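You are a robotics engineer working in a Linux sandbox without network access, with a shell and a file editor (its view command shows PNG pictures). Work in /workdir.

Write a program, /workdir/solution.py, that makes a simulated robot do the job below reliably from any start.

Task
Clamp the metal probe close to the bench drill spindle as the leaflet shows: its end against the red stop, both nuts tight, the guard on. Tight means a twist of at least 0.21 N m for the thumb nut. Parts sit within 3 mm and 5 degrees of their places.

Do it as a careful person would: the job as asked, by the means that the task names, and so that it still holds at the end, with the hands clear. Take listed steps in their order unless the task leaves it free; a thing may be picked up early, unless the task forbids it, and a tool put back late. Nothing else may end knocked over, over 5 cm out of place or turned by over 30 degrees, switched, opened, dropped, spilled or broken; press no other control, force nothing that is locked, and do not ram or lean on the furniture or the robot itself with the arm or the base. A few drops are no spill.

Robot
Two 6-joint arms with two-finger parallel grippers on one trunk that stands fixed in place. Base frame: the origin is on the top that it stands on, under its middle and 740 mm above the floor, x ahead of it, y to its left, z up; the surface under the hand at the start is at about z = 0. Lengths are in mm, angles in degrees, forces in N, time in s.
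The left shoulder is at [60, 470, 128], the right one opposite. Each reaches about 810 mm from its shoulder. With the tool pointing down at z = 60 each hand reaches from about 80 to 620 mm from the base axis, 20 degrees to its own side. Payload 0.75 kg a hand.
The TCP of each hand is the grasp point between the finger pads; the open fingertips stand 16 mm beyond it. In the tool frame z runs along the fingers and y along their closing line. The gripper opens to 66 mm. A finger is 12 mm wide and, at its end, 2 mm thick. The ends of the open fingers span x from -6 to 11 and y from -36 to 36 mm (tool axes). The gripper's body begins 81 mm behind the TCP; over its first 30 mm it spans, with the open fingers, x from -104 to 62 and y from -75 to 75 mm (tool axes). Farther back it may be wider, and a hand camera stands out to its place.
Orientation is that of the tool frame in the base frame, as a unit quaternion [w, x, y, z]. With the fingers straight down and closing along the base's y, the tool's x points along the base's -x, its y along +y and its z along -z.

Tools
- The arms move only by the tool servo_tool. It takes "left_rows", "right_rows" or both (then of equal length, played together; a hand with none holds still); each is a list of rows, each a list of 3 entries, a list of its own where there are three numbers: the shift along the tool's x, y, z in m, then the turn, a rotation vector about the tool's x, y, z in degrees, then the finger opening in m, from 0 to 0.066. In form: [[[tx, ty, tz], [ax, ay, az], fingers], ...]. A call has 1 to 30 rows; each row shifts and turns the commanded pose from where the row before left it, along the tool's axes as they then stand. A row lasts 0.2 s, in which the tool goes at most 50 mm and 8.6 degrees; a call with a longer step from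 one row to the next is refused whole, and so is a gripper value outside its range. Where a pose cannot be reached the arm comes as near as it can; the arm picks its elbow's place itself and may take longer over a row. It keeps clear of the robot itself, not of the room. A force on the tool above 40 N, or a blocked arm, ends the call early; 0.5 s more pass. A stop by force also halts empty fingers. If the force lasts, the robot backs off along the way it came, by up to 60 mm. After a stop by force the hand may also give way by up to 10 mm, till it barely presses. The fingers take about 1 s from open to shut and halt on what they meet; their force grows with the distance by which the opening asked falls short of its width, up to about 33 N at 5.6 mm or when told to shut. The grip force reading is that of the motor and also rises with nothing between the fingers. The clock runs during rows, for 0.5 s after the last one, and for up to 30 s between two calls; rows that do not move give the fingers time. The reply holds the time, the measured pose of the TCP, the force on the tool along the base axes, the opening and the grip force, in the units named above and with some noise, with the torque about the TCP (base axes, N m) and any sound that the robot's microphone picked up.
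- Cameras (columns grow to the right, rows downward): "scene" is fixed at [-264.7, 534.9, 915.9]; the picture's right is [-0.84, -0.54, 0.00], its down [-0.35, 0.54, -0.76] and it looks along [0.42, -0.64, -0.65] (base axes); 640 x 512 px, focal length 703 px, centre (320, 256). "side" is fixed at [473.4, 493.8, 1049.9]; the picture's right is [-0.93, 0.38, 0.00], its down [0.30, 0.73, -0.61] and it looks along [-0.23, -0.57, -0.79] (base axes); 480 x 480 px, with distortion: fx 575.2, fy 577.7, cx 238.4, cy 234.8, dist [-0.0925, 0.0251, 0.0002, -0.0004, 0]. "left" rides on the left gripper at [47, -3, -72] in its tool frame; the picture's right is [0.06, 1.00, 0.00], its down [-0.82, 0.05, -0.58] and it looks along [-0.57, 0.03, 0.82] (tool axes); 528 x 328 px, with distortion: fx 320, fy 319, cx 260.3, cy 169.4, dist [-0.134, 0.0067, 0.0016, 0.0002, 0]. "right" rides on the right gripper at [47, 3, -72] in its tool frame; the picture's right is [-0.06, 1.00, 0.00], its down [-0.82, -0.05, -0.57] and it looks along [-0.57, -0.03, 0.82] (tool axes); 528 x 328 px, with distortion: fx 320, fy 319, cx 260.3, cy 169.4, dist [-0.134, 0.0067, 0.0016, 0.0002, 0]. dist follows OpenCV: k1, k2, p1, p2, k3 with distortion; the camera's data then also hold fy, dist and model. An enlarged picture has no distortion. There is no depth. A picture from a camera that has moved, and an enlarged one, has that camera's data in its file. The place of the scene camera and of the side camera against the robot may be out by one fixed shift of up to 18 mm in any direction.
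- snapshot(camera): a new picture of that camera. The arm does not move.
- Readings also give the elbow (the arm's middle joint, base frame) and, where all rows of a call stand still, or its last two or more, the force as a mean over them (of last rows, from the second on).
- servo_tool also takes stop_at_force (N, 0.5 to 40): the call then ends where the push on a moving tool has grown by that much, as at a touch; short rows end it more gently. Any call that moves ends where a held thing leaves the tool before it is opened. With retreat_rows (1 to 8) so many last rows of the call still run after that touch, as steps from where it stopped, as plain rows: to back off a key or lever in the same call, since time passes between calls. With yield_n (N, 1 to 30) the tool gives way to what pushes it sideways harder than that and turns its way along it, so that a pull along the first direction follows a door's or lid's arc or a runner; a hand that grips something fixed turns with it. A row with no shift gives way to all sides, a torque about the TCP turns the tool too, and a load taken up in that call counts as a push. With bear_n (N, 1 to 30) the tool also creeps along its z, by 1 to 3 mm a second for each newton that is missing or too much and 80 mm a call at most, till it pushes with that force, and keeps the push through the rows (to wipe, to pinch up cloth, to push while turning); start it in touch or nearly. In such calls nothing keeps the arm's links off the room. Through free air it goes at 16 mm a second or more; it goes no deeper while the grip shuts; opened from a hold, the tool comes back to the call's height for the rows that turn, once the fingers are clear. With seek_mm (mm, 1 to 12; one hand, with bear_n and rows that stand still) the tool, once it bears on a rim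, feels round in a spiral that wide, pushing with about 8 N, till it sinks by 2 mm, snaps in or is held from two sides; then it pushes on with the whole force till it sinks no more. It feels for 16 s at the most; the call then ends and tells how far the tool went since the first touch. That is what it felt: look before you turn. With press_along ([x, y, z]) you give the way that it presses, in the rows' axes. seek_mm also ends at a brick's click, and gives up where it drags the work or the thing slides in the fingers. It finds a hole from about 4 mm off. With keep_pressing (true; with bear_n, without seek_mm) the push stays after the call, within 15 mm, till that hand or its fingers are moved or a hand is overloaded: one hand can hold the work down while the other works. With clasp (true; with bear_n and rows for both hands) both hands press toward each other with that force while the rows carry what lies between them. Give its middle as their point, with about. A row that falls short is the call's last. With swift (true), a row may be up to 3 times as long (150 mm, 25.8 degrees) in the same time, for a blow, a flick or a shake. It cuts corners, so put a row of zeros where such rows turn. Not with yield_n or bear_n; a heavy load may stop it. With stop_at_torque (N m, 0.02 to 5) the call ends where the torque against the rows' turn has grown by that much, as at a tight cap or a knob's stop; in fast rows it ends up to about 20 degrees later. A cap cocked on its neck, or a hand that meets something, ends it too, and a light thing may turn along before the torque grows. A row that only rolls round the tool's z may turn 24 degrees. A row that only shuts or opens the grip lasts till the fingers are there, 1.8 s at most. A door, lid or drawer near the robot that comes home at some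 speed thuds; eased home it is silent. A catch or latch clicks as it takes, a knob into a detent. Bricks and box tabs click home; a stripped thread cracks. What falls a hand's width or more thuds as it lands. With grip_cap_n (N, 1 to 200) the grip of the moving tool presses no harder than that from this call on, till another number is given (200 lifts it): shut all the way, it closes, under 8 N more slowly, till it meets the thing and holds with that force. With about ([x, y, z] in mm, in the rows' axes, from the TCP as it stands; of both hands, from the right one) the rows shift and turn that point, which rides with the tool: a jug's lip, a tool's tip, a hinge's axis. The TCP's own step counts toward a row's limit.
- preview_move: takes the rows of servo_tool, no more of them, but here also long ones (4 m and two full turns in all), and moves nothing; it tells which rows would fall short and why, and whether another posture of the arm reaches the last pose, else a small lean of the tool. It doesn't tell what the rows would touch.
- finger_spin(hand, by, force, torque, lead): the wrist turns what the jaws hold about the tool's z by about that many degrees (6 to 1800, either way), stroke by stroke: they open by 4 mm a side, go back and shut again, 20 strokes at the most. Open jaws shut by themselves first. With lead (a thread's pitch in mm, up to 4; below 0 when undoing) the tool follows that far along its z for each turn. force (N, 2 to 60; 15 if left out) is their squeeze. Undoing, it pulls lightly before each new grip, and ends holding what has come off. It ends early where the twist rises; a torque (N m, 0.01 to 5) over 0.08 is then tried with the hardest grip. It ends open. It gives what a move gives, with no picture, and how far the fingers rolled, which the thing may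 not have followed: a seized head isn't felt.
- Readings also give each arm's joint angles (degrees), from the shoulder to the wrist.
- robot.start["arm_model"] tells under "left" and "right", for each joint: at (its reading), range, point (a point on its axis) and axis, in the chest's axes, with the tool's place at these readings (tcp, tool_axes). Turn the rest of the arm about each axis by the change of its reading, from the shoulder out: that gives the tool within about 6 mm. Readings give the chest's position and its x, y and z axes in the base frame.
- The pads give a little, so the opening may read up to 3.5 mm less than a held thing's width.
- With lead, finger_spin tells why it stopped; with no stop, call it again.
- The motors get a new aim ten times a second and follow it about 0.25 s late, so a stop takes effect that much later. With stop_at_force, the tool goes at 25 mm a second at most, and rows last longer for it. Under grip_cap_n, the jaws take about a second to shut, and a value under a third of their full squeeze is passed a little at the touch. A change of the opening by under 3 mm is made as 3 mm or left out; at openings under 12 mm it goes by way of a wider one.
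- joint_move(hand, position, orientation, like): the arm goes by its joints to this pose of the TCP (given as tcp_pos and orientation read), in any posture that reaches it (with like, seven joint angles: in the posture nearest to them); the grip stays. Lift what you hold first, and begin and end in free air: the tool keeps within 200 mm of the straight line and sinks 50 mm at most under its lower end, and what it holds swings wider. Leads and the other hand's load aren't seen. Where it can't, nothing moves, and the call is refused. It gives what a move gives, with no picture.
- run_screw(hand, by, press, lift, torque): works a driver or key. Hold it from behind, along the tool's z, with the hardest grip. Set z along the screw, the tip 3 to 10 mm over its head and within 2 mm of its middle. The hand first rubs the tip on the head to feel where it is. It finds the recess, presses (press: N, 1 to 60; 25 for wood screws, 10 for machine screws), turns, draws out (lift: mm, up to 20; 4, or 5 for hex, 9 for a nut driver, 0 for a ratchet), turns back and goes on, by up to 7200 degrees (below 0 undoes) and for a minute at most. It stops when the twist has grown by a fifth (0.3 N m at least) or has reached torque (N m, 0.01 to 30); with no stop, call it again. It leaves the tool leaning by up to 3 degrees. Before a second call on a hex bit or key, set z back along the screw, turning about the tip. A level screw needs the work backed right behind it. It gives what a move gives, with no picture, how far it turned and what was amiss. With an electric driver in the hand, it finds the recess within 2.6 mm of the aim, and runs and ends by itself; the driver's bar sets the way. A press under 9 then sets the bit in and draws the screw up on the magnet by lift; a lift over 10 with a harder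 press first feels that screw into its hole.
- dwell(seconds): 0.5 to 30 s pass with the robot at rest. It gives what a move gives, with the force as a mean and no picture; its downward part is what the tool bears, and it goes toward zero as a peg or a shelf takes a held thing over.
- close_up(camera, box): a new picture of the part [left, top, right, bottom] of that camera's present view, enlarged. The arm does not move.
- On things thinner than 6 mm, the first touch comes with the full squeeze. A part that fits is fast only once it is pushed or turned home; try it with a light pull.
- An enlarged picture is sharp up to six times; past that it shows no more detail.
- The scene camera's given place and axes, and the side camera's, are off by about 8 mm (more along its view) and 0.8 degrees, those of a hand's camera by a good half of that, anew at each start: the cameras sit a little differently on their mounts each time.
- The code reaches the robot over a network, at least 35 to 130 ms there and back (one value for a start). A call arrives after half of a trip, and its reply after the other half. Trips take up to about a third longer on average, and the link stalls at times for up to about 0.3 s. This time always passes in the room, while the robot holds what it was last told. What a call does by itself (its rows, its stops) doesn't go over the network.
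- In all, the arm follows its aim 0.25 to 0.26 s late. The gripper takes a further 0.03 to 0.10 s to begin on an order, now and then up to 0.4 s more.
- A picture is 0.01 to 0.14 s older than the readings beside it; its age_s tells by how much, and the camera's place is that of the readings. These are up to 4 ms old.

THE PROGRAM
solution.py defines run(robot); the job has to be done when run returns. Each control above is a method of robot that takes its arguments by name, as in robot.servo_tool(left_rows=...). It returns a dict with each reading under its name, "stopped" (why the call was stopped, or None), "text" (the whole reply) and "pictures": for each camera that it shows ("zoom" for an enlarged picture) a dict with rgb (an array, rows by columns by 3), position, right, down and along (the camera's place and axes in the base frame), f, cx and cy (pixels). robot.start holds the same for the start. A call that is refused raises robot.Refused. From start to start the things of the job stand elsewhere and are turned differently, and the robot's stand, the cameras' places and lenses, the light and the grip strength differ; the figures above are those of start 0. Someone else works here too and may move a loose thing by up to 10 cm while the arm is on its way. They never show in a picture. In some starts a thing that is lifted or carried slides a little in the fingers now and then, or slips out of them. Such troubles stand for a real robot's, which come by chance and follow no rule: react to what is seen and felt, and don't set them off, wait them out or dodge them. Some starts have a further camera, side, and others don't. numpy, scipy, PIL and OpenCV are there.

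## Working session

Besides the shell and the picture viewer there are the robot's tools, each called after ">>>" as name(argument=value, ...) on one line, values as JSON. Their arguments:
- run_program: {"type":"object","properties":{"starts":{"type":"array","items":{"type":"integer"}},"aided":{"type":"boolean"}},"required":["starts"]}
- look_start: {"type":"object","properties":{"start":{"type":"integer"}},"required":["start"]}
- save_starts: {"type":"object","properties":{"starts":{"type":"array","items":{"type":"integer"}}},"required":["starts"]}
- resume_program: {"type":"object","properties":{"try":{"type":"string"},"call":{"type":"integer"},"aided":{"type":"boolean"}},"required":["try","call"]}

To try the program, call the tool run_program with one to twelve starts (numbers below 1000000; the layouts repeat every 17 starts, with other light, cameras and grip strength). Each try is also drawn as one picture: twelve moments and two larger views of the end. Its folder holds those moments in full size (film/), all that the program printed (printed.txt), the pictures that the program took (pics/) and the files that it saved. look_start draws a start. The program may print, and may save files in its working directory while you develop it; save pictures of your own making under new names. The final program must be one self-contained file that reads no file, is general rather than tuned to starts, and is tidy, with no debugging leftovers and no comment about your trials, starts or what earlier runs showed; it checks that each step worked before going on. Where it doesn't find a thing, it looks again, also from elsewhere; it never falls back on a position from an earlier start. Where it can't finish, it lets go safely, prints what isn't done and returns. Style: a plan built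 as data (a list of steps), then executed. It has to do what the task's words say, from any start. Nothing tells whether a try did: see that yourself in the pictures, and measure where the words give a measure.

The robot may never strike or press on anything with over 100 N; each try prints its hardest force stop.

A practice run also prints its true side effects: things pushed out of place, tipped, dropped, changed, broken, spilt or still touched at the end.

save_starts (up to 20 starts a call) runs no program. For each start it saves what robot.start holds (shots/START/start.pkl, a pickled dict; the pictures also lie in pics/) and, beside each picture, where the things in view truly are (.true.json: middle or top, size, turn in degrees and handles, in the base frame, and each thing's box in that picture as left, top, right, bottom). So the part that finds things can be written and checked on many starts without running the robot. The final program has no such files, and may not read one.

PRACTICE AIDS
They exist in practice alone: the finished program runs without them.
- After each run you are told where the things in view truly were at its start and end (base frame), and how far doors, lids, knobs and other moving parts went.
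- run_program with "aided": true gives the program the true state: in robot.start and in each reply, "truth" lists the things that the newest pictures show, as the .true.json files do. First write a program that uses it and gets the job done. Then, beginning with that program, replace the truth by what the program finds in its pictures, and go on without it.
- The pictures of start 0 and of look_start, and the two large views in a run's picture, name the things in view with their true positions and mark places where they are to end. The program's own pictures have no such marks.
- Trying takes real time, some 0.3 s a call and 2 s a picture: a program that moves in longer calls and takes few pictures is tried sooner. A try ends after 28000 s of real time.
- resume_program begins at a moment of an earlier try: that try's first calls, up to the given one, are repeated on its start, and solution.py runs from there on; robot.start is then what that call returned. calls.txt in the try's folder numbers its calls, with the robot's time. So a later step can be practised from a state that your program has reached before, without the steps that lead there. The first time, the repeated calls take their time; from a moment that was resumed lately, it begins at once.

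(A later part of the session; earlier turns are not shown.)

```bash
cd /workdir; cat src/80_bench.py src/85_choose.py
```

```text
# --------------------------------------------------------------------------- getting to know the bench

LEAFLET = [np.array([(x, y, z) for y in (-350, 178) for x, z in ((0, 0), (135, TALLEST), (150, TALLEST), (15, 0))])]
ARM_FOOT = [cylinder(0, 0, 104, 0, 9), cylinder(0, 0, 66, 0, 80), cylinder(0, 0, 50, 80, 170)]
NEAR_ARM_FOOT = np.vstack([cylinder(0, 0, 106, 0, 10), cylinder(0, 0, 110, 60, 110), cylinder(0, 0, 66, 110, 180)])
SLAB = [corners((*-PLATE_HALF, -PLATE_HEIGHT), (*PLATE_HALF, 0))]
ON_SLAB = [cylinder(*body) for body in DRILL + PINS + [(*screw, 4, 0, 3) for screw in SCREWS]]
MAST = [cylinder(0, 0, 50, 0, 500)]
PROBE_REST = [corners((-22, -26, z - 8), (22, 2, z + 8)) for z in (-55, 55)] + [corners((-22, -26, -70), (22, -20, 70))]
# Kept out of: the far end of the bench is another job's.
NEIGHBOURS = [corners((375, 100, 0), (430, 280, 130)), corners((480, 130, 0), (640, 280, TALLEST))]


class Bench:
    """Keeps the room up to date from what the arm's camera sees."""

    CLUTTER = 130.0  # the height to keep above while the parts are not yet known
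    SURE = 3.0  # the merit of a part that was seen from close by

    def __init__(self, robot):
        self.room = Room()
        self.arm = Arm(robot, 'right', self.room)
        foot = shift(*self.arm.chain.shoulder[:2])
        self.room.fixed['foot'] = Solid(cloud(NEAR_ARM_FOOT, 8), [hull(points) for points in ARM_FOOT], foot)
        self.room.fixed['mast'] = Solid.of(MAST, step=14)
        self.lost = set()  # the kinds of which a part has gone astray, and may lie anyhow
        self.dismissed = []  # a kind and a place for each time that a closer look showed no such part there

    @property
    def plate(self):
        return self.room.fixed['plate'].pose

    def loose(self, kind=None):
        return [part for part in self.room.parts
                if not part.mounted and part is not self.arm.held and kind in (None, part.kind)]

    def on_plate(self, points):
        return np.all(np.abs(carry(inv(self.plate), points)[..., :2]) < PLATE_HALF, axis=-1)

    def bearing(self, point):
        return np.degrees(np.arctan2(*(point - self.arm.chain.shoulder)[1::-1]))

    def spots(self, part):
        """Free places on the bench that the arm reaches with ease, the best first."""
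        grid = np.array(list(itertools.product(np.arange(120, 440, 20), np.arange(-480, 40, 20), [0.0])))
        free = cKDTree(self.room.points(part) * [1, 1, 0]).query(grid)[0] - np.ptp(part.points, axis=0).max() / 2
        far = np.linalg.norm((grid - self.arm.chain.shoulder)[:, :2], axis=1)
        cost = np.abs(far - 330) + np.linalg.norm(grid - part.middle, axis=1) / 2 - 4 * np.minimum(free, 35)
        out = []
        for k in np.argsort(cost):
            if free[k] > 10 and all(np.linalg.norm(grid[k] - spot) > 35 for spot in out):
                out.append(grid[k])
        return out[:12]

    def lift(self, part):
        """How far to lift a part so that it comes clear of any pin that stands in it."""
        points, body = self.room.points(part), carry(part.pose, part.points)
        points = points[points[:, 2] < PLATE_HEIGHT + STUD_HEIGHT + 1]
        within = points[cKDTree(body[:, :2]).query(points[:, :2])[0] < 3]
        return max(40.0, within[:, 2].max(initial=0) - body[:, 2].min() + 10)

    def missing(self):
        return [kind for kind in KINDS if sum(part.kind is kind for part in self.room.parts) < kind.count]

    # ----- calibration

    def sight_fingers(self):
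        """Learn how the camera sits on the hand."""
        arm, calibration = self.arm, self.arm.calibration
        for opening in (25, FULL_OPENING):
            arm.grip(opening)
            shape = finger_shape(arm.width)
            views = [arm.look()]
            views.append(arm.zoom(views[0], carry(arm.pose, shape.edges[:, :3]), 30))
            views = [View(view.picture, calibration.mount) for view in views]
            starts = [shift(*calibration.mount[:3, :3] @ v) for v in itertools.product((-3, 3), (-3, 3), (-8, 0, 8))]
            fit = max((fit_shape(shape, views, np.eye(4), [8, 8, 8, 0.5, 0.5, 0.5], 4, start=start)
                       for start in [np.eye(4), *starts]), key=lambda fit: fit.support)
            log('fingers', untwist(fit.pose), round(fit.score, 2))  #dev
            if fit.score > 0.6:
                calibration.add(None, calibration.mount, fit)
                calibration.solve(2)

    def sight_plate(self, view, afresh=False):
        """Calibrate the arm further by the plate, if the view shows enough of it."""
        calibration, fixed = self.arm.calibration, self.room.fixed
        if afresh:
            fit = find_plate(view)
        else:
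            early = len(calibration.sights) < 7
            doubt, reach = ([10, 10, 10, 3, 3, 3], 8) if early else ([2, 2, 2, 0.7, 0.7, 0.7], 2)
            blockers = self.room.bodies(fixed['plate'], fixed['drill'])
            fit = fit_shape(PLATE, [view], self.plate, doubt, reach, blockers)
            log('  plate', untwist(inv(self.plate) @ fit.pose), round(fit.score, 2), round(fit.support))  #dev
        if fit.score < 0.52 or fit.support < 100:
            return False
        if 'plate' not in fixed:
            calibration.values[18:] = *fit.pose[:2, 3], heading(fit.pose)
            fixed.update(plate=Solid.of(SLAB, step=6), drill=Solid.of(ON_SLAB, step=6))
        calibration.add(self.arm.picture_readings, view.pose, fit)
        calibration.solve(3 if len(calibration.sights) < 7 else 1)
        fixed['plate'].pose = fixed['drill'].pose = calibration.plate
        return True

    def look_at(self, point, distance, bearing=None, leans=(0, 15, 30)):
        """A view of a point, or None where the arm cannot get one."""
        pose = self.arm.viewpoint(np.asarray(point, float), distance, bearing, leans)
        if pose is None:
            return None
        self.arm.travel(pose)
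        return self.arm.look()

    def find_plate(self):
        ahead = self.arm.chain.shoulder * [1, 1, 0]
        for leans, bearing, reach in itertools.product(((0, 15), (15, 30)), (35, 60, 10, -20), (400, 300, 500)):
            view = self.look_at(ahead + reach * turn(z=bearing)[:3, 0], 450, bearing, leans)
            if view is not None and self.sight_plate(view, afresh=True):
                return
        raise Trouble("the drill's plate is nowhere to be seen")

    def survey(self):
        self.sight_fingers()
        self.find_plate()
        behind = carry(self.plate, corners((*-PLATE_HALF, 0), (*PLATE_HALF, 0)))[:, 0].max()
        self.room.fixed['leaflet'] = Solid.of(LEAFLET, shift(behind, self.plate[1, 3]), 14)
        self.room.floor = self.CLUTTER
        seen = []
        for bearing, lean in ((20, 0), (-10, -25), (-40, 0), (60, -30), (90, 0), (110, 30), (150, 15), (170, 35)):
            view = self.look_at(carry(self.plate, (-5, -20, 0)), 250, heading(self.plate) + bearing, (lean, lean / 2))
            if view is not None:
                self.sight_plate(view) or self.sight_plate(view, afresh=True)
                seen.append((view, self.arm.picture_readings))
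        if len(self.arm.calibration.sights) < 6:
            raise Trouble('the plate shows too poorly to calibrate the arm')
        log('calibration', self.arm.calibration.values)  #dev
        for view, readings in seen:
            view.pose = self.arm.calibration.true(readings) @ self.arm.calibration.mount
        leaflet = find_leaflet([view for view, _ in seen], self.room.bodies(self.room.fixed['leaflet']), behind)
        if leaflet is not None:
            self.room.fixed['leaflet'].pose = leaflet @ shift(y=(inv(leaflet) @ self.plate)[1, 3])
        log('leaflet', leaflet is not None and untwist(leaflet))  #dev
        self.room.fixed['neighbours'] = Solid.of(NEIGHBOURS)
        self.search(self.plate[:3, 3], self.missing)
        for probe in self.loose(PROBE):
            self.room.fixed['rest'] = Solid.of(PROBE_REST, probe.pose, 5)
        self.room.floor = 0.0

    # ----- parts

    def search(self, around, wanted, radii=(np.inf,)):
        """Look the bench over, outward from a point and then from other sides, till no kind is wanted."""
        grid = np.array([(x, y, 0.0) for x, y in itertools.product(*(np.arange(a + 50, b, 50) for a, b in BENCH.T))])
        grid = grid[np.argsort(np.linalg.norm(grid - around, axis=1))]
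        grid[self.on_plate(grid), 2] = PLATE_HEIGHT
        fixed = self.room.bodies(*self.room.parts, self.room.fixed['plate'] if self.lost else None)
        grid = grid[[not hidden(point[None], point + 400 * EZ, fixed, 15.0)[0] for point in grid]]
        floor, self.room.floor = self.room.floor, max(self.room.floor, 60.0)
        try:
            for radius, aside in itertools.product(radii, (0, 70, -70)):
                left, examined = grid[np.linalg.norm(grid - around, axis=1) < radius], []
                while len(left) and wanted():
                    near = left[np.linalg.norm(left - left[0], axis=1) < 130].mean(axis=0)
                    view = self.look_at(near, 320, self.bearing(left[0]) + aside, (15, 0, 30))
                    left = left[1:]
                    if view is not None:
                        self.sight_plate(view)
                        self.notice(view)
                        left = left[[not self.in_sight(view, corners(p - (30, 30, 0), p + 30), fixed) for p in left]]
                        self.follow_up(view, [kind for kind in wanted() if aside or kind in self.lost], examined)
        finally:
            self.room.floor = floor

    def find_again(self, part):
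        """Look for a part that is no longer where it was, and make sure how it lies."""
        kind = part.kind
        self.lost.add(kind)
        self.room.parts = [other for other in self.room.parts if other is not part]
        known = self.loose(kind)

        def wanted():
            for found in self.loose(kind):
                if found not in known and found.merit < self.SURE:
                    self.room.parts.remove(found)
                    if self.examine(kind, found.middle) is None:
                        self.room.parts.append(found)
                        known.append(found)
            return [kind] * (kind in self.missing())

        self.search(part.middle * [1, 1, 0], wanted, (110, np.inf))

    def refuted(self, kind, point):
        return sum(kind is other and np.linalg.norm((point - place)[:2]) < 20 for other, place in self.dismissed) > 1

    def strays(self, view, kind):
        """The outlines, in pixels, of the patches that look like a part and that nothing known accounts for."""
        room, grey = self.room, kind.colour == 'grey'
        unlike = [part for part in room.parts if part.kind.colour != kind.colour] + [room.fixed.get('rest')]
        colour = cv2.morphologyEx(view.colours[kind.colour].astype(np.uint8), cv2.MORPH_OPEN, np.ones((3, 3))) > 0
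        blockers = room.bodies(room.fixed['plate'], *([] if grey else unlike))
        on_plate = open_pixels(view, blockers, PLATE_HEIGHT, 4.0 if grey else 2.0, self.plate)
        on_bench = open_pixels(view, room.bodies(*unlike), 1.0, 2.5)
        return patches(view, kind, on_bench & colour | on_plate & (view.crisp if grey else colour))

    def follow_up(self, view, kinds, examined):
        """Examine whatever in a view may be a missing part, unless it is at a place that was examined."""
        for kind in kinds:
            for outline in self.strays(view, kind)[:2]:
                point = view.ground(outline.mean(axis=0), PLATE_HEIGHT)
                if (kind in self.missing() and not self.refuted(kind, point)
                        and all(np.linalg.norm(point - other) > 25 for other in examined)):
                    examined.append(point)
                    self.examine(kind, point)

    def examine(self, kind, point):
        """Look from two sides at what may be a part that lies anyhow, and take it in if it is one.

        Tell whether it is, or None where it cannot be seen.
        """
        eyes, views, zooms, outlines = [], [], [], []
        distance = 170 + np.ptp(kind.painted, axis=0).max() / 1.5
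        for aside in (-40, 40, 110, -110, 180):
            pose = self.arm.viewpoint(point, distance, self.bearing(point) + aside, (0, 15, -15, 30))
            eye = None if pose is None else carry(pose, self.arm.calibration.mount[:3, 3])
            if len(views) == 2 or eye is None or any(angle_between(eye - point, other - point) < 15 for other in eyes):
                continue
            eyes.append(eye)
            self.arm.travel(pose)
            view = self.arm.look()
            self.sight_plate(view)
            near = [outline for outline in self.strays(view, kind)
                    if np.linalg.norm(view.ground(outline.mean(axis=0), point[2]) - point) < distance / 5]
            log('  strays', kind.name, point, len(near))  #dev
            if near:
                views.append(view)
                outlines.append(near[0])
                zooms.append(self.arm.zoom(view, view.ground(near[0], point[2])))
        fit = self.fit_stray(kind, views, zooms, outlines) if views else Fit(np.eye(4))
        log('  examined', carry(fit.pose, kind.middle), fit.pose[2, :3], round(fit.score, 2), len(views))  #dev
        if fit.score > 0.48:
            self.room.parts.append(Part(kind, laid_flat(kind, fit.pose), self.SURE, views[-1].eye))
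        else:
            self.dismissed.append((kind, point))
        return fit.score > 0.48 if views else None

    def fit_stray(self, kind, views, zooms, outlines):
        guesses, blockers = fit_outlines(kind, views, outlines), self.room.bodies(self.room.fixed.get('rest'))
        if kind is PROBE:
            return fit_probe(views, [probe_pose(guess[:3, 3], guess[:3, 2]) for guess in guesses], [5, 5, 5, 4, 4, 4], blockers)
        guesses = [max(kind.flipped(guess), key=lambda pose: pose[2, 2]) for guess in guesses]
        return fit_any_way_up(kind, views + zooms, guesses, [3, 3, 3, 6, 6, 6], blockers, quarters=True)[0]

    @staticmethod
    def in_sight(view, points, blockers):
        return view.shows(points, blockers).all() and np.linalg.norm(points[0] - view.eye) < 480

    def notice(self, view):
        """Bring the loose parts up to date with a view."""
        loose = self.loose()
        kinds = [kind for kind in KINDS if kind in self.missing() or self.loose(kind)]
        found = find_parts(view, kinds, self.room.bodies(*loose, self.room.fixed.get('rest')))
        found = [Part(kind, pose, merit * min(1.2, (350 / np.linalg.norm(pose[:3, 3] - view.eye)) ** 0.5), view.eye)
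                 for merit, kind, pose in found if merit > 0.7 and not self.refuted(kind, carry(pose, kind.middle))]
        log('  found', [(p.kind.name, p.middle.round().tolist(), round(tilt(p.pose)), round(p.merit, 2)) for p in found])  #dev
        for part in loose:
            blockers = self.room.bodies(part, self.room.fixed.get('rest'))
            if (self.in_sight(view, carry(part.pose, part.kind.painted) + 0.5 * EZ, blockers)
                    and not any(new.kind is part.kind and self.overlap(new, part) for new in found)
                    and best_fit(part.kind.shape, [view], [part.pose], LYING, 3.0, blockers).score < 0.35):
                log('  gone', part.kind.name, part.middle)  #dev
                self.room.parts.remove(part)
        for new in found:
            rivals = [part for part in self.loose() if self.overlap(new, part)]
            if all(new.merit > part.merit for part in rivals):
                same = [part for part in rivals if part.kind is new.kind][:1]
                self.room.parts = [part for part in self.room.parts if part in same or part not in rivals]
                if same:
                    same[0].pose, same[0].merit, same[0].seen_from = new.pose, new.merit, view.eye
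                else:
                    self.room.parts.append(new)

    @staticmethod
    def overlap(a, b):
        reach = 60 if a.kind is b.kind is PROBE else 15
        return (np.linalg.norm((a.middle - b.middle)[:2]) < reach
                or any(gap(one.bodies, one.pose, carry(other.pose, other.points)) < -3 for one, other in ((a, b), (b, a))))


# --------------------------------------------------------------------------- choosing grasps

STANDOFF = 55.0  # from where the hand looks at a part before it takes it
HOVER = 25.0  # how high over its pin a part arrives


class Grasp(NamedTuple):
    """A way to hold a part: the tool's pose in the part's frame, and how far askew the hand comes."""
    tool: np.ndarray
    pinch: Pinch
    lean: float
    cost: float
    swivel: float = 0.0
    roll: float = 0.0

    @property
    def opening(self):
        return FULL_OPENING if self.swivel or self.roll else min(self.pinch.width + 14, FULL_OPENING)

    @property
    def square(self):
        return self._replace(swivel=0.0, roll=0.0)

    def neighbours(self, kind):
        """This grasp and those that lean a little otherwise: a part let go so near to a rest falls into it."""
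        near = [other for other in grasps(kind) if other.pinch is self.pinch
                and other.tool[:3, 1] @ self.tool[:3, 1] > 0 and abs(wrap(other.lean - self.lean)) <= 10]
        return sorted(near, key=lambda other: abs(wrap(other.lean - self.lean)))

    def sides(self, kind, pose):
        """The poses of the tool, pointing down more than sideways, with the part at this pose."""
        tools = [alike @ self.tool for alike in kind.alike(pose)]
        return [spun(turned(tool, TIP, self.roll * np.cross(EZ, tool[:3, 1])), TIP, self.swivel)
                for tool in tools if tool[2, 2] < -0.62 and abs(tool[2, 1]) < 0.5]


@functools.lru_cache(None)
def grasps(kind):
    """All ways to hold a kind; the lean is toward the side without the camera, from upright."""
    out = []
    for rank, pinch in enumerate(kind.pinches):
        up = kind.rests[0][2, :3]
        up = up if abs(up @ pinch.closing) < 0.5 else np.roll(up, 1)
        for side, lean in itertools.product((1,) if kind.round else (1, -1), range(-180, 180, 5)):
            upright = frame(np.c_[np.cross(side * pinch.closing, up), side * pinch.closing, up], pinch.point)
            tool = upright @ turn(y=lean) @ DOWN @ shift(*pinch.depth_at(lean) * EZ - TIP)
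            out.append(Grasp(tool, pinch, lean, 6.0 * rank))
    return out


@functools.lru_cache(None)
def tippings(kind):
    """For each rest, how often a part must be tipped over till it is upright, and the grasps that bring it nearer."""
    def usable(grasp, rest):
        return any(carry(tool, BODY_CORNERS)[:, 2].min() > 6 and carry(tool, FINGER)[:, 2].min() > 0.5
                   and abs(tool[2, 1]) < 0.15 for tool in grasp.sides(kind, rest))

    out, nearer = {0: (0, [])}, [kind.rests[0]]
    for count in (1, 2, 3):
        for number, rest in enumerate(kind.rests):
            ways = [grasp for grasp in grasps(kind) if number not in out and usable(grasp, rest)
                    and any(usable(other, goal) for other in grasp.neighbours(kind) for goal in nearer)]
            if ways:
                out[number] = count, ways
        nearer = [kind.rests[number] for number in out]
    return out


class Chooser:
    """Works out how the hand can take a part and put it down, with room to spare."""

    def __init__(self, bench):
        self.bench, self.arm, self.room = bench, bench.arm, bench.room
        self.shunned = []  # poses of the tool at which taking a part has failed

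    def space(self, grasp, part=None, pose=None):
        """The room round a grasp. Where a part at this pose seems to sink into the bench, the bench is that low."""
        floor = 0.0 if pose is None else min(part.kind.lowest(pose), 0.0)
        return Space(self.arm.chain, self.room.points(self.arm.held, part), floor, grasp.opening)

    def near_foot(self, tool):
        foot = self.room.fixed['foot']
        return gap(BODY_PLANES + finger_planes(34), tool, carry(foot.pose, foot.points)) < 22

    def best_side(self, part, pose, grasp, rises=(40,)):
        """The ease and the tool's pose on the best side of a part at this pose."""
        best = (-np.inf, None)
        tools = sorted(grasp.sides(part.kind, pose), key=lambda tool: 200 * abs(tool[2, 1]) - self.arm.chain.slack(tool))
        space = self.space(grasp, part, pose) if tools else None
        for tool in tools:
            ease = space.ease([tool, back(tool, 20), back(tool, STANDOFF), *(raised(tool, rise) for rise in rises)])
            failures = sum(np.abs(untwist(inv(tool) @ other)).max() < 12 for other in self.shunned)
            ease = max(ease - 6 * failures - 10 * abs(tool[2, 1]), min(ease, 0))
            if ease > max(best[0], -1) and self.near_foot(tool) and not self.arm.may_reach(tool):
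                continue
            best = max(best, (ease, tool), key=lambda option: option[0])
            if ease >= Space.AMPLE - 0.5:
                break
        return best

    def place_side(self, step, part, grasp):
        rise = step.rise + HOVER
        return self.best_side(part, self.bench.plate @ step.goal, grasp, (rise / 2, rise))

    def endings(self, step, part):
        """The grasps with which a step can be carried out, each with its ease and its cost, the best first."""
        options = [(self.place_side(step, part, grasp)[0], grasp.cost + abs(grasp.lean - step.lean) / 10, grasp)
                   for grasp in grasps(step.kind)]
        return sorted((option for option in options if option[0] >= 0), key=lambda option: option[1] - option[0])

    def direct(self, endings, part, pose):
        """The merit of the best of these grasps for a part at this pose, the grasp, and the tool's pose."""
        best = (-np.inf, None, None)
        for place_ease, cost, grasp in endings:
            if place_ease - cost > best[0]:
                ease, tool = self.best_side(part, pose, grasp)
                if ease >= 0 and min(ease, place_ease) - cost > best[0]:
                    best = (min(ease, place_ease) - cost, grasp, tool)
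        return best

    def holds(self, part):
        """Ways to take a part up as it lies, each with its merit and the tool's pose; askew only where need be."""
        out = []
        for rolls, swivels in (((0,), (0,)), ((0,), (-1, -0.5, 0.5, 1)), ((-1, -0.7, 0.7, 1), (-1, -0.5, 0, 0.5, 1))):
            for grasp in grasps(part.kind) if max([hold[0] for hold in out], default=0) < 3 else []:
                askew = {(a * grasp.pinch.swivel, b * grasp.pinch.roll) for a in swivels for b in rolls
                         if (grasp.pinch.swivel or not a) and (grasp.pinch.roll or not b)}
                for swivel, roll in askew:
                    hold = grasp._replace(swivel=swivel, roll=roll)
                    ease, tool = self.best_side(part, part.pose, hold)
                    if ease >= 0:
                        awkward = (abs(swivel) + abs(roll)) / 6 + angle_between(-tool[:3, 2], EZ) / 15
                        out.append((ease - grasp.cost - awkward, hold, tool))
        return out

    def stations(self, part, rest, spots):
        """Poses in which a part would lie in this rest at these spots of the bench."""
        kind = part.kind
        yaws = (0,) if kind.round and abs(rest[2, 2]) > 0.9 else sorted(range(-180, 180, 30), key=abs)
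        poses = (shift(*spot) @ turn(z=yaw) @ rest @ shift(*-kind.middle) for spot in spots for yaw in yaws)
        return (raised(pose, -kind.lowest(pose)) for pose in poses)

    def detour(self, endings, parts):
        """A part, the grasp and the tool's pose to take it, and the grasp and its pose to lay it down more handily."""
        kind = parts[0].kind
        holds = [(*hold, part) for part in parts for hold in self.holds(part)]
        spots = {part: self.bench.spots(part) for part in parts}

        def leads_on(part, pose, number, least):
            if number == 0:
                return self.direct(endings[:12], part, pose)[0] > least
            return any(self.best_side(part, pose, grasp)[0] >= max(least, 0) for grasp in tippings(kind)[number][1])

        @functools.lru_cache(None)
        def good_stations(part, number, least):
            poses = self.stations(part, kind.rests[number], spots[part])
            return list(itertools.islice((pose for pose in poses if leads_on(part, pose, number, least)), 30))

        for number, least in itertools.product(tippings(kind), (4, -4, -np.inf)):
            options = [(merit - abs(wrap(put.lean - grasp.lean)) / 2, part, grasp, tool, put)
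                       for merit, grasp, tool, part in holds for put in grasp.neighbours(kind)
                       if any(abs(side[2, 1]) < 0.15 for side in put.sides(kind, kind.rests[number]))]
            for _, part, grasp, tool, put in sorted(options, key=lambda option: -option[0]):
                for pose in good_stations(part, number, least):
                    if self.best_side(part, pose, put)[0] >= max(least, 0):
                        return part, grasp, tool, put, pose
        return None
```

```bash
cd /workdir; cat src/70_arm.py src/45_find.py
```

```text
# --------------------------------------------------------------------------- the arm


class Trouble(Exception):
    """A step did not work out."""


def camera_pose(picture):
    return frame(np.transpose([picture['right'], picture['down'], picture['along']]), picture['position'])


class Arm:
    """One arm and its camera. All poses that go in and out are true ones, as far as it is calibrated."""

    FRICTION = np.array([0.14, 0.36, 0.38, 0.17, 0.16, 0.13])  # by how much each moving joint trails its aim
    GAZE = unit((-0.43, 0.0, 0.9))  # the way from the camera to the middle of its free view

    def __init__(self, robot, side, room):
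        self.robot, self.side, self.room = robot, side, room
        self.reply = robot.start
        self.chain = Chain(robot.start['arm_model'][side], np.array(robot.start['chest position']))
        self.calibration = Calibration(self.chain, inv(self.read()) @ camera_pose(robot.start['pictures'][side]))
        self.aim = self.home = self.read()
        self.opening = self.width
        self.goal = self.chain.joints(self.aim)
        self.sag, self.drag, self.adrift = np.zeros(6), np.zeros(6), False
        self.held, self.in_hand, self.held_width = None, None, 0.0
        self.picture_readings, self.picture_shift = None, np.zeros(3)

    # ----- readings

    def read(self):
        w, *vector = self.reply[f'{self.side}_orientation']
        return frame(Rotation.from_quat([*vector, w]).as_matrix(), self.reply[f'{self.side}_tcp_pos'])

    @property
    def readings(self):
        return self.chain.joints(self.read())

    @property
    def pose(self):
        return self.calibration.true(self.readings)

    @property
    def bound_for(self):
        return self.calibration.true(self.goal)

    @property
    def width(self):
        return self.reply[f'{self.side}_gripper_width']

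    @property
    def slipped(self):
        return self.held is not None and self.width < max(self.held_width - 3.5, min(self.held_width - 0.8, 0.2))

    def space(self, opening=None, without=()):
        load = None if self.held is None else carry(self.in_hand, self.held.kind.shape.points)
        return Space(self.chain, self.room.points(self.held, *without), self.room.floor,
                     self.width if opening is None else opening, load)

    # ----- moving

    def aims(self, goals):
        """What to command so that the joints come to read these angles, one after the other."""
        out = []
        for q in goals:
            self.drag = np.clip(self.drag + (q - self.goal) / 0.1, -1, 1)
            self.goal = q
            out.append(self.chain.links(q + self.sag + self.drag * self.FRICTION)[-1])
        return out

    def rows(self, aims, longest):
        """The rows that take the command through these poses, each so many times the usual row at most."""
        rows, last = [], self.aim
        for aim in aims:
            step = untwist(inv(last) @ aim)
            count = int(max(np.linalg.norm(step[:3]) / 48, np.linalg.norm(step[3:]) / 8.4) / longest) + 1
            for pose in [between(last, aim, (k + 1) / count) for k in range(count)]:
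                step, last = untwist(inv(last) @ pose).round(6), pose
                rows.append([(step[:3] / 1000).tolist(), step[3:].tolist(), self.opening / 1000])
        return rows

    def play(self, aims, **options):
        """Command these poses row by row; tell why the arm stopped early, if it did."""
        rows, self.aim = self.rows(aims, 3 if options.get('swift') else 1), aims[-1]
        for first in range(0, len(rows), 30):
            self.reply = self.robot.servo_tool(**{f'{self.side}_rows': rows[first:first + 30]}, **options)
            if self.reply['stopped']:
                log('STOP', self.reply['stopped'], self.width, self.reply['right_ft_force'])  #dev
                self.aim, self.goal, self.adrift = self.read(), self.readings, True
                if 'left the tool' in self.reply['stopped']:
                    self.held_width = np.inf
                break
        if self.slipped:
            raise Trouble(f'the {self.held.kind.name} slipped out of the fingers')
        return self.reply['stopped']

    def may_reach(self, pose):
        """Whether the robot, which keeps clear of itself, would let the tool come to a pose near its foot."""
        nearer = shift(*3 * unit((self.chain.shoulder - pose[:3, 3]) * [1, 1, 0])) @ pose
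        above, end = (self.calibration.readings(raised(nearer, rise)) for rise in (120, 0))
        way = [*np.linspace(self.goal, above, 7)[1:], end]
        rows = self.rows([self.chain.links(q + self.sag)[-1] for q in way], np.inf)
        return f'{len(rows)} (row' not in self.robot.preview_move(**{f'{self.side}_rows': rows})['text']

    def follow(self, poses, **options):
        if any(self.chain.joints(pose) is None for pose in poses):
            raise Trouble('a pose is out of reach')
        return self.play(self.aims([self.calibration.readings(pose) for pose in poses]), **options)

    def line(self, start, end, pace):
        """Poses along a straight line, pace mm apart at most."""
        step = untwist(inv(start) @ end)
        count = int(max(np.linalg.norm(step[:3]), 3 * np.linalg.norm(step[3:])) / pace) + 1
        return [between(start, end, (k + 1) / count) for k in range(count)]

    def glide(self, *ends, pace=8.0, **options):
        """Go on from the last goal along straight lines."""
        poses = [pose for a, b in zip([self.bound_for, *ends], ends) for pose in self.line(a, b, pace)]
        return self.follow(poses + poses[-1:], **options)

    def learn_sag(self, share):
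        """In free air, take a share of what the joints fall short by as their sag.

        A stop moves the command unseen; then the joints tell where the command stands instead.
        """
        if self.adrift:
            self.goal, self.adrift = self.readings, False
            self.aim = self.aims([self.goal])[0]
        self.sag = np.clip(self.sag + np.clip(share * (self.goal - self.readings), -1, 1), -3, 3)

    def travel(self, target):
        """Go to a pose through free air; a load is carried as low as can be."""
        self.learn_sag(0)
        space = self.space(max(self.width, self.opening))
        margins = [(22, 20), (15, 45), (15, 100)] * (self.held is not None) + [(22, 400), (15, 400), (10, 400)]
        ways = (space.route(self.chain.joints(self.pose), self.chain.joints(target), clearance, headroom)
                for clearance, headroom in margins if space.gaps(target).min() > 0)
        way = next(filter(None, ways), None)
        if way is None:
            raise Trouble('there is no free way for the arm')
        poses = []
        for a, b in zip(way, way[1:]):
            count = int(max(np.linalg.norm((b - a) * REACHES) / 30, np.abs(b - a).max() / 7)) + 2
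            shares = np.linspace(0, 1, count + 1)[1:]
            shares = (shares + np.sin(shares * np.pi / 2) ** 2) / 2
            poses += [self.chain.links(a + share * (b - a))[-1] for share in [*shares, 1.0]]
        if self.follow(poses):
            raise Trouble('the arm met something on its way')
        far_off = np.linalg.norm((self.pose - target)[:3, 3]) > 6
        log('  far off', (self.pose - target)[:3, 3], self.sag) if far_off else None  #dev
        self.learn_sag(0.8 if far_off else 0.5)
        if far_off and self.follow([target] * 2):
            raise Trouble('the arm met something on its way')

    def settle(self, target, way, point=TIP, tolerance=0.8):
        """Come to rest at a pose along a way, and come again till a point of the tool is on it."""
        before = shift(*-10 * unit(way)) @ target
        goal = self.calibration.readings(target)
        back = self.calibration.readings(before) - goal
        back = np.where(np.abs(back) < 0.7, np.copysign(0.7, back), back)
        stopped = self.follow([*self.line(self.bound_for, before, 8), *self.line(before, target, 3.4), target])
        for attempt in range(5):
            miss = carry(self.pose, point) - carry(target, point)
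            along = miss @ unit(way)
            across = np.linalg.norm(miss - along * unit(way))
            log('  settle', attempt, miss, round(np.linalg.norm(untwist(inv(target) @ self.pose)[3:]), 2), self.sag)  #dev
            if stopped or np.linalg.norm(miss) > 15:
                self.sag = np.zeros(6)
                raise Trouble('the arm does not get where it should')
            if attempt == 4 or (across < tolerance * (1 + 0.15 * attempt) and abs(along) < 1.6):
                return
            self.learn_sag(0.7)
            stopped = self.play(self.aims([goal + share * back for share in (1, 1, 0.6, 0.3, 0, 0)]))

    def grip(self, opening, **options):
        self.opening = float(np.clip(opening, 0, FULL_OPENING))
        self.play([self.aim], **options)

    # ----- looking

    def view(self, picture):
        camera = camera_pose(picture)
        camera[:3, 3] += self.picture_shift
        self.picture_readings = self.chain.joints(camera @ inv(self.calibration.given_mount))
        tool = self.calibration.true(self.picture_readings)
        blockers = moved(finger_planes(round(self.width)), tool)
        view = View(picture, tool @ self.calibration.mount, blockers)
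        dump(view, tool, self)  #dev
        return view

    def look(self):
        picture = self.robot.snapshot(camera=self.side)['pictures'][self.side]
        self.picture_shift = (self.read() @ self.calibration.given_mount)[:3, 3] - picture['position']
        return self.view(picture)

    def zoom(self, view, points, margin=12):
        """An enlarged picture of where these points lie in a view."""
        pixels = view.project(points)
        low, high = pixels.min(axis=0) - margin, pixels.max(axis=0) + margin
        half = view.size / 2 * np.clip(((high - low) / view.size).max(), 0.2, 1.0)
        middle = np.clip((low + high) / 2, half, view.size - half)
        box = [int(round(v)) for v in (*(middle - half), *(middle + half))]
        return self.view(self.robot.close_up(camera=self.side, box=box)['pictures']['zoom'])

    def viewpoint(self, point, distance, bearing=None, leans=(0, 15, 30)):
        """A free pose from which the camera sees a point, from this bearing if it can; or None."""
        space, bodies, here = self.space(), self.room.bodies(self.held), self.chain.joints(self.pose)
        options = []
        for yaw, lean, further in itertools.product(range(0, 360, 20), leans, (0, 50, 100)):
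            pose = turn(z=yaw) @ turn(y=lean) @ DOWN
            pose = shift(*point - carry(pose, self.calibration.mount[:3, 3] + (distance + further) * self.GAZE)) @ pose
            if self.chain.slack(pose) > 6:
                off = np.linalg.norm((self.chain.joints(pose) - here) * REACHES) / 5 if bearing is None else abs(
                    wrap(yaw - bearing))
                options.append((off + further + 2 * leans.index(lean), pose))
        for _, pose in sorted(options, key=lambda option: option[0]):
            eye = carry(pose, self.calibration.mount[:3, 3])
            if min(space.gaps(pose)[1:]) > 28 and not hidden((point + 45 * EZ)[None], eye, bodies, 5.0)[0]:
                return pose
        return None


# --------------------------------------------------------------------------- finding things

BENCH = np.array([(-20.0, -620.0), (560.0, 215.0)])  # the corners of the part of the bench that is searched
LYING = [4, 4, 1, 1, 1, 8]  # the doubt in the pose of a thing that lies on the bench, in the bench's axes


def in_axes(doubt, axes):
    """The spread that this doubt along and about other axes has in a thing's own; axes: its pose in those."""
    both = np.kron(np.eye(2), axes[:3, :3])
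    return both.T @ np.diag(np.square(doubt)) @ both


def best_fit(shape, views, guesses, doubt, reach, blockers=()):
    fits = [fit_shape(shape, views, guess, in_axes(doubt, guess), reach, blockers) for guess in guesses]
    return max(fits, key=lambda fit: fit.score * fit.support)


def fit_any_way_up(kind, views, guesses, doubt, blockers, quarters=False):
    """The best fit of a part about these poses or flipped over, and whether it is flipped."""
    fits = [(best_fit(kind.shape, views, guesses, doubt, 2.5, blockers), False)]
    for poses in zip(*(kind.flipped(guess, quarters)[1:] for guess in guesses)):
        poses = [laid_flat(kind, pose) for pose in poses if kind.lowest(pose) > -6]
        fits += [(best_fit(kind.shape, views, poses, doubt, 2.5, blockers), True)] if poses else []
    return max(fits, key=lambda item: item[0].support * (1 - 0.2 / max(item[0].score, 0.2)) * (1 if item[1] else 1.06))


def match_outline(signs, inside, rim):
    """The best score (up to 2) and place of a patch that is of the colour inside and not on its rim."""
    kernel = (inside / max(inside.sum(), 1) - rim / max(rim.sum(), 1)).astype(np.float32)
    scores = cv2.filter2D(signs, -1, kernel, borderType=cv2.BORDER_CONSTANT)
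    row, column = np.unravel_index(scores.argmax(), scores.shape)
    return float(scores[row, column]), row, column


def find_plate(view):
    """The plate's fit in a view, with no idea of where it stands."""
    step = 4.0
    xs, ys = (np.arange(low, high, step) for low, high in BENCH.T)
    points = np.stack([*np.meshgrid(xs, ys, indexing='ij'), np.full((len(xs), len(ys)), PLATE_HEIGHT)], axis=-1)
    columns, rows = np.clip(view.project(points).round().astype(int), 0, view.size - 1).transpose(2, 0, 1)
    seen = view.shows(points.reshape(-1, 3)).reshape(rows.shape)
    signs = (seen * np.where(view.colours['grey'][rows, columns], 1, -1)).astype(np.float32)
    patch = np.stack(np.meshgrid(*[np.arange(-180, 181, step)] * 2, indexing='ij'), axis=-1)
    found = []
    for yaw in range(-90, 90, 3):
        out = (np.abs(patch @ turn(z=yaw)[:2, :2]) - PLATE_HALF).max(axis=-1)
        found.append((*match_outline(signs, out < 0, (out > 0) & (out < 20)), yaw))
    _, i, j, yaw = max(found)
    guesses = [shift(xs[i], ys[j], PLATE_HEIGHT) @ turn(z=yaw + flip) for flip in (0, 180)]
    return max((best_fit(PLATE, [view], guesses, [25, 25, 20, 5, 5, 6], reach) for reach in (12, 6)),
               key=lambda fit: fit.support)


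def open_pixels(view, blockers, level=1.0, margin=1.0, within=None):
    """The mask of the pixels that show this level, in the searched part of the bench or within the plate at a pose."""
    points = view.ground(view.grid(4), level)
    if within is None:
        free = np.all((points[..., :2] > BENCH[0]) & (points[..., :2] < BENCH[1]), axis=-1)
    else:
        free = np.all(np.abs(carry(inv(within), points)[..., :2]) < PLATE_HALF - margin, axis=-1)
    free &= ~hidden(points.reshape(-1, 3), view.eye, [*view.blockers, *blockers], margin).reshape(free.shape)
    return cv2.resize(free.astype(np.uint8), tuple(view.size), interpolation=cv2.INTER_NEAREST) > 0


def silhouette(view, kind, pose):
    """The outline of a part's coloured body, in pixels."""
    return cv2.convexHull(view.project(carry(pose, kind.painted)).astype(np.float32))[:, 0]


def poses_for_blob(view, kind, signs, box, centre, level):
    """The poses in which a part of this kind would best fill a blob: score, pose, whether it is the usual."""
    left, top, width, height = box
    out = []
    for number, rest in enumerate(kind.rests):
        rest = shift(z=max(level, kind.level)) @ rest
        middle = carry(rest, kind.painted).mean(axis=0)
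        place = view.ground(centre, middle[2])
        spans = np.sort(np.ptp(carry(rest, kind.painted), axis=0)[:2])
        turns = [0] if kind.round and abs(rest[2, 2]) > 0.9 else np.arange(0, 180, min(12, 70 * spans[0] / spans[1]))
        found = []
        for yaw in turns:
            pose = shift(*place) @ turn(z=yaw) @ shift(*-middle) @ rest
            outline = silhouette(view, kind, pose) - centre
            if not 0.25 < width * height / max(np.prod(np.ptp(outline, axis=0)), 1) < 12:
                continue
            half = int(np.abs(outline).max()) + 5
            inside = np.zeros((2 * half + 1,) * 2, np.uint8)
            cv2.fillConvexPoly(inside, np.int32((outline + half) * 16), 1, shift=4)
            inside = cv2.erode(inside, np.ones((2, 2), np.uint8)) if inside.sum() > 150 * 9 else inside
            rim = cv2.dilate(inside, np.ones((7, 7), np.uint8)) - inside
            x, y = max(left - 8, 0), max(top - 8, 0)
            score, row, column = match_outline(signs[y:top + height + 8, x:left + width + 8], inside, rim)
            found.append((score, shift(*view.ground((x + column, y + row), middle[2]) - place) @ pose))
        if found:
            out.append((*max(found, key=lambda item: item[0]), number == 0))
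    return out


def find_parts(view, kinds, blockers, level=0.0):
    """All that look like parts of these kinds, lying on this level, as (merit, kind, pose)."""
    free = open_pixels(view, blockers)
    out = []
    for kind in kinds:
        mask = view.colours[kind.colour] & free
        signs = (free * np.where(mask, 1, -1)).astype(np.float32)
        _, _, boxes, centres = cv2.connectedComponentsWithStats(
            cv2.morphologyEx(mask.astype(np.uint8), cv2.MORPH_CLOSE, np.ones((3, 3), np.uint8)))
        for box, centre in zip(boxes[1:], centres[1:]):
            matches = poses_for_blob(view, kind, signs, box[:4], centre, level) if box[4] > 40 else []
            top = max([match[0] for match in matches], default=0.0)
            options = []
            for likeness, guess, usual in matches:
                if likeness > max(1.15, top - 0.2):
                    flips = (0,) if kind.round and abs(guess[2, 2]) > 0.9 else (0, 180)
                    fit = best_fit(kind.shape, [view], [spun(guess, kind.centre, a) for a in flips], LYING, 3.0, blockers)
                    options.append((likeness * fit.score * (1.15 if usual else 1.0), kind, laid_flat(kind, fit.pose)))
            out += sorted(options, key=lambda option: -option[0])[:1]
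    return sorted(out, key=lambda option: -option[0])


def patches(view, kind, mask):
    """The outlines, in pixels, of the patches in a mask that are about as large as a part; the largest first."""
    _, labels = cv2.connectedComponents(cv2.dilate(mask.astype(np.uint8), np.ones((9, 9), np.uint8)))
    small, middle, large = np.sort(np.ptp(kind.painted, axis=0))
    out = []
    for number in np.flatnonzero(np.bincount(labels[mask], minlength=1) > 60):
        outline = cv2.convexHull(np.argwhere(mask & (labels == number))[:, ::-1].astype(np.float32))[:, 0]
        on_bench = view.ground(outline, PLATE_HEIGHT)[:, :2].astype(np.float32)
        length, area = 2 * cv2.minEnclosingCircle(on_bench)[1], cv2.contourArea(cv2.convexHull(on_bench))
        if 0.35 * large < length < 2 * large + 15 and 0.4 * small * middle < area < 4 * (middle + 5) * (large + 5):
            out.append((area, outline))
    return [outline for _, outline in sorted(out, key=lambda item: -item[0])]


def fit_outlines(kind, views, outlines):
    """The poses in which a part fills these outlines best, though a little of it be hidden.

    They are the best of each way to lie flat and, given two views, the best of all that there are.
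    """
    ways, body = ring(20)[:, :2], kind.painted[ConvexHull(kind.painted).vertices]

    def spot(height):
        return np.mean([view.ground(outline.mean(axis=0), height) for view, outline in zip(views, outlines)], axis=0)

    def cost(places, turns):
        points = places[:, None] + np.einsum('nij,kj->nki', turns.as_matrix(), body - kind.centre)
        total = np.minimum(points[..., 2].min(axis=1) + 1, 0) ** 2
        for view, outline in zip(views, outlines):
            over = (view.project(points) @ ways.T).max(axis=1) - (outline @ ways.T).max(axis=0)
            over *= np.linalg.norm(places[0] - view.eye) / view.focal[0]
            total += np.where(over > 0, np.log1p(over ** 2), 2 * np.log1p(over ** 2)).sum(axis=1)
        return total

    flat = []
    for rest in kind.rests:
        places = [spot(level + carry(rest, kind.centre)[2]) for level in (0, PLATE_HEIGHT)]
        poses = np.array([shift(*place + 2.5 * way) @ turn(z=yaw) @ frame(rest[:3, :3], 0 * EZ)
                          for place in places for way in ring(5) for yaw in range(0, 360, 6)])
        flat.append(poses[cost(poses[:, :3, 3], Rotation.from_matrix(poses[:, :3, :3])).argmin()] @ shift(*-kind.centre))
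    if len(views) < 2:
        return flat
    rays = [unit(view.ground(outline.mean(axis=0), 0.0) - view.eye) for view, outline in zip(views, outlines)]
    across = [np.eye(3) - np.outer(ray, ray) for ray in rays]
    place = np.linalg.solve(sum(across), sum(a @ view.eye for a, view in zip(across, views)))
    random = np.random.default_rng(0)
    turns = Rotation.from_quat(random.normal(size=(1500, 4)))
    turns = turns[np.argsort(cost(np.tile(place, (len(turns), 1)), turns))[:24]]
    places = np.tile(place, (len(turns), 1))
    for spread in np.geomspace(8, 0.4, 25):
        steps = spread * random.normal(size=(len(turns), 30, 6)) * (np.arange(30) > 0)[:, None]
        parents = np.repeat(np.arange(len(turns)), 30)
        places = places[parents] + 0.5 * steps.reshape(-1, 6)[:, :3]
        turns = Rotation.from_rotvec(steps.reshape(-1, 6)[:, 3:], degrees=True) * turns[parents]
        costs = cost(places, turns).reshape(-1, 30)
        best = 30 * np.arange(len(costs)) + costs.argmin(axis=1)
        places, turns = places[best], turns[best]
    out = []
    for k in np.argsort(costs.min(axis=1)):
        pose = frame(turns[int(k)].as_matrix(), places[k]) @ shift(*-kind.centre)
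        if all(cKDTree(carry(other, body)).query(carry(pose, body))[0].max() > 5 for other in out):
            out.append(pose)
    return out[:3] + flat


def laid_flat(kind, pose):
    """The pose of a part, made exact where it lies about flat on the bench or on the plate."""
    if kind.round and abs(pose[2, 2]) < 0.9:
        pose = pose @ turn(z=-np.degrees(np.arctan2(*pose[2, :2])))
    for level, rest, alike in itertools.product((0, PLATE_HEIGHT), kind.rests, kind.alike(pose)):
        up = alike[:3, :3] @ rest[2, :3]
        flat = turned(pose, kind.centre, untwist(align(up, EZ))[3:])
        if angle_between(up, EZ) < 8.5 and abs(kind.lowest(flat) - level) < 3:
            return raised(flat, level - kind.lowest(flat))
    return pose


def probe_pose(middle, along):
    across = unit(np.cross(EZ, along))
    return frame(np.c_[across, np.cross(unit(along), across), unit(along)], middle)


def probe_slide(views, pose):
    """How far along its axis the probe lies from this pose, told by its ends before a warm ground; or None."""
    steps, slides = np.arange(-30, 30, 0.2), []
    across = np.r_[-5, np.arange(-2, 2.1, 0.5), 5][:, None] * unit(np.cross(EZ, pose[:3, 2]))
    before = np.repeat([0, 1 / 15], [16, 15])
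    for view, side in itertools.product(views, (-1, 1)):
        ridge = carry(pose, side * (PROBE_HALF + steps)[:, None] * EZ) + PROBE_RADIUS * EZ
        cool = view.coolness.sample(view.project(ridge[:, None] + across))[..., 0]
        rod, flanks = cool[:, 1:-1].max(axis=1), cool[:, [0, -1]].max(axis=1)
        fall = ndimage.convolve1d(rod, before - before[::-1])
        fall *= view.shows(ridge) & (ndimage.convolve1d(rod - flanks, before) > 30)
        if fall.max() > 35:
            slides.append(side * steps[fall.argmax()])
    return np.median(slides) if slides else None


def fit_probe(views, guesses, doubt, blockers=()):
    fit = max((best_fit(PROBE.shape, some, guesses, doubt, 3.0, blockers)
               for some in (views, [view.coolness for view in views])), key=lambda fit: fit.score)
    fit.pose = fit.pose @ shift(z=probe_slide(views, fit.pose) or 0.0)
    return fit


def find_leaflet(views, blockers, behind):
    """The pose of the middle of the leaflet's foot, which stands behind this x; or None."""
    feet = []
    for view in views:
        pixels = view.grid(4)
        points = view.ground(pixels, 0.0)
        mask = view.colours['grey'][2::4, 2::4] & (points[..., 0] > behind) & (points[..., 1] < BENCH[1, 1] - 200)
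        mask &= ~hidden(points.reshape(-1, 3), view.eye, [*view.blockers, *blockers], 6.0).reshape(mask.shape)
        _, labels, boxes, _ = cv2.connectedComponentsWithStats(
            cv2.morphologyEx(mask.astype(np.uint8), cv2.MORPH_OPEN, np.ones((5, 5), np.uint8)))
        feet += [points[labels == k] for k in range(1, len(boxes)) if boxes[k, 4] > 500]
    if not feet:
        return None
    feet = np.vstack(feet)
    near = feet[feet[:, 0] < np.percentile(feet[:, 0], 0.5) + 60]
    middle = near.mean(axis=0)
    depth, yaw = max((np.percentile((near - middle) @ turn(z=yaw)[:3, 0], 1), yaw) for yaw in range(-15, 16))
    return shift(*middle) @ turn(z=yaw) @ shift(depth - 4)
```

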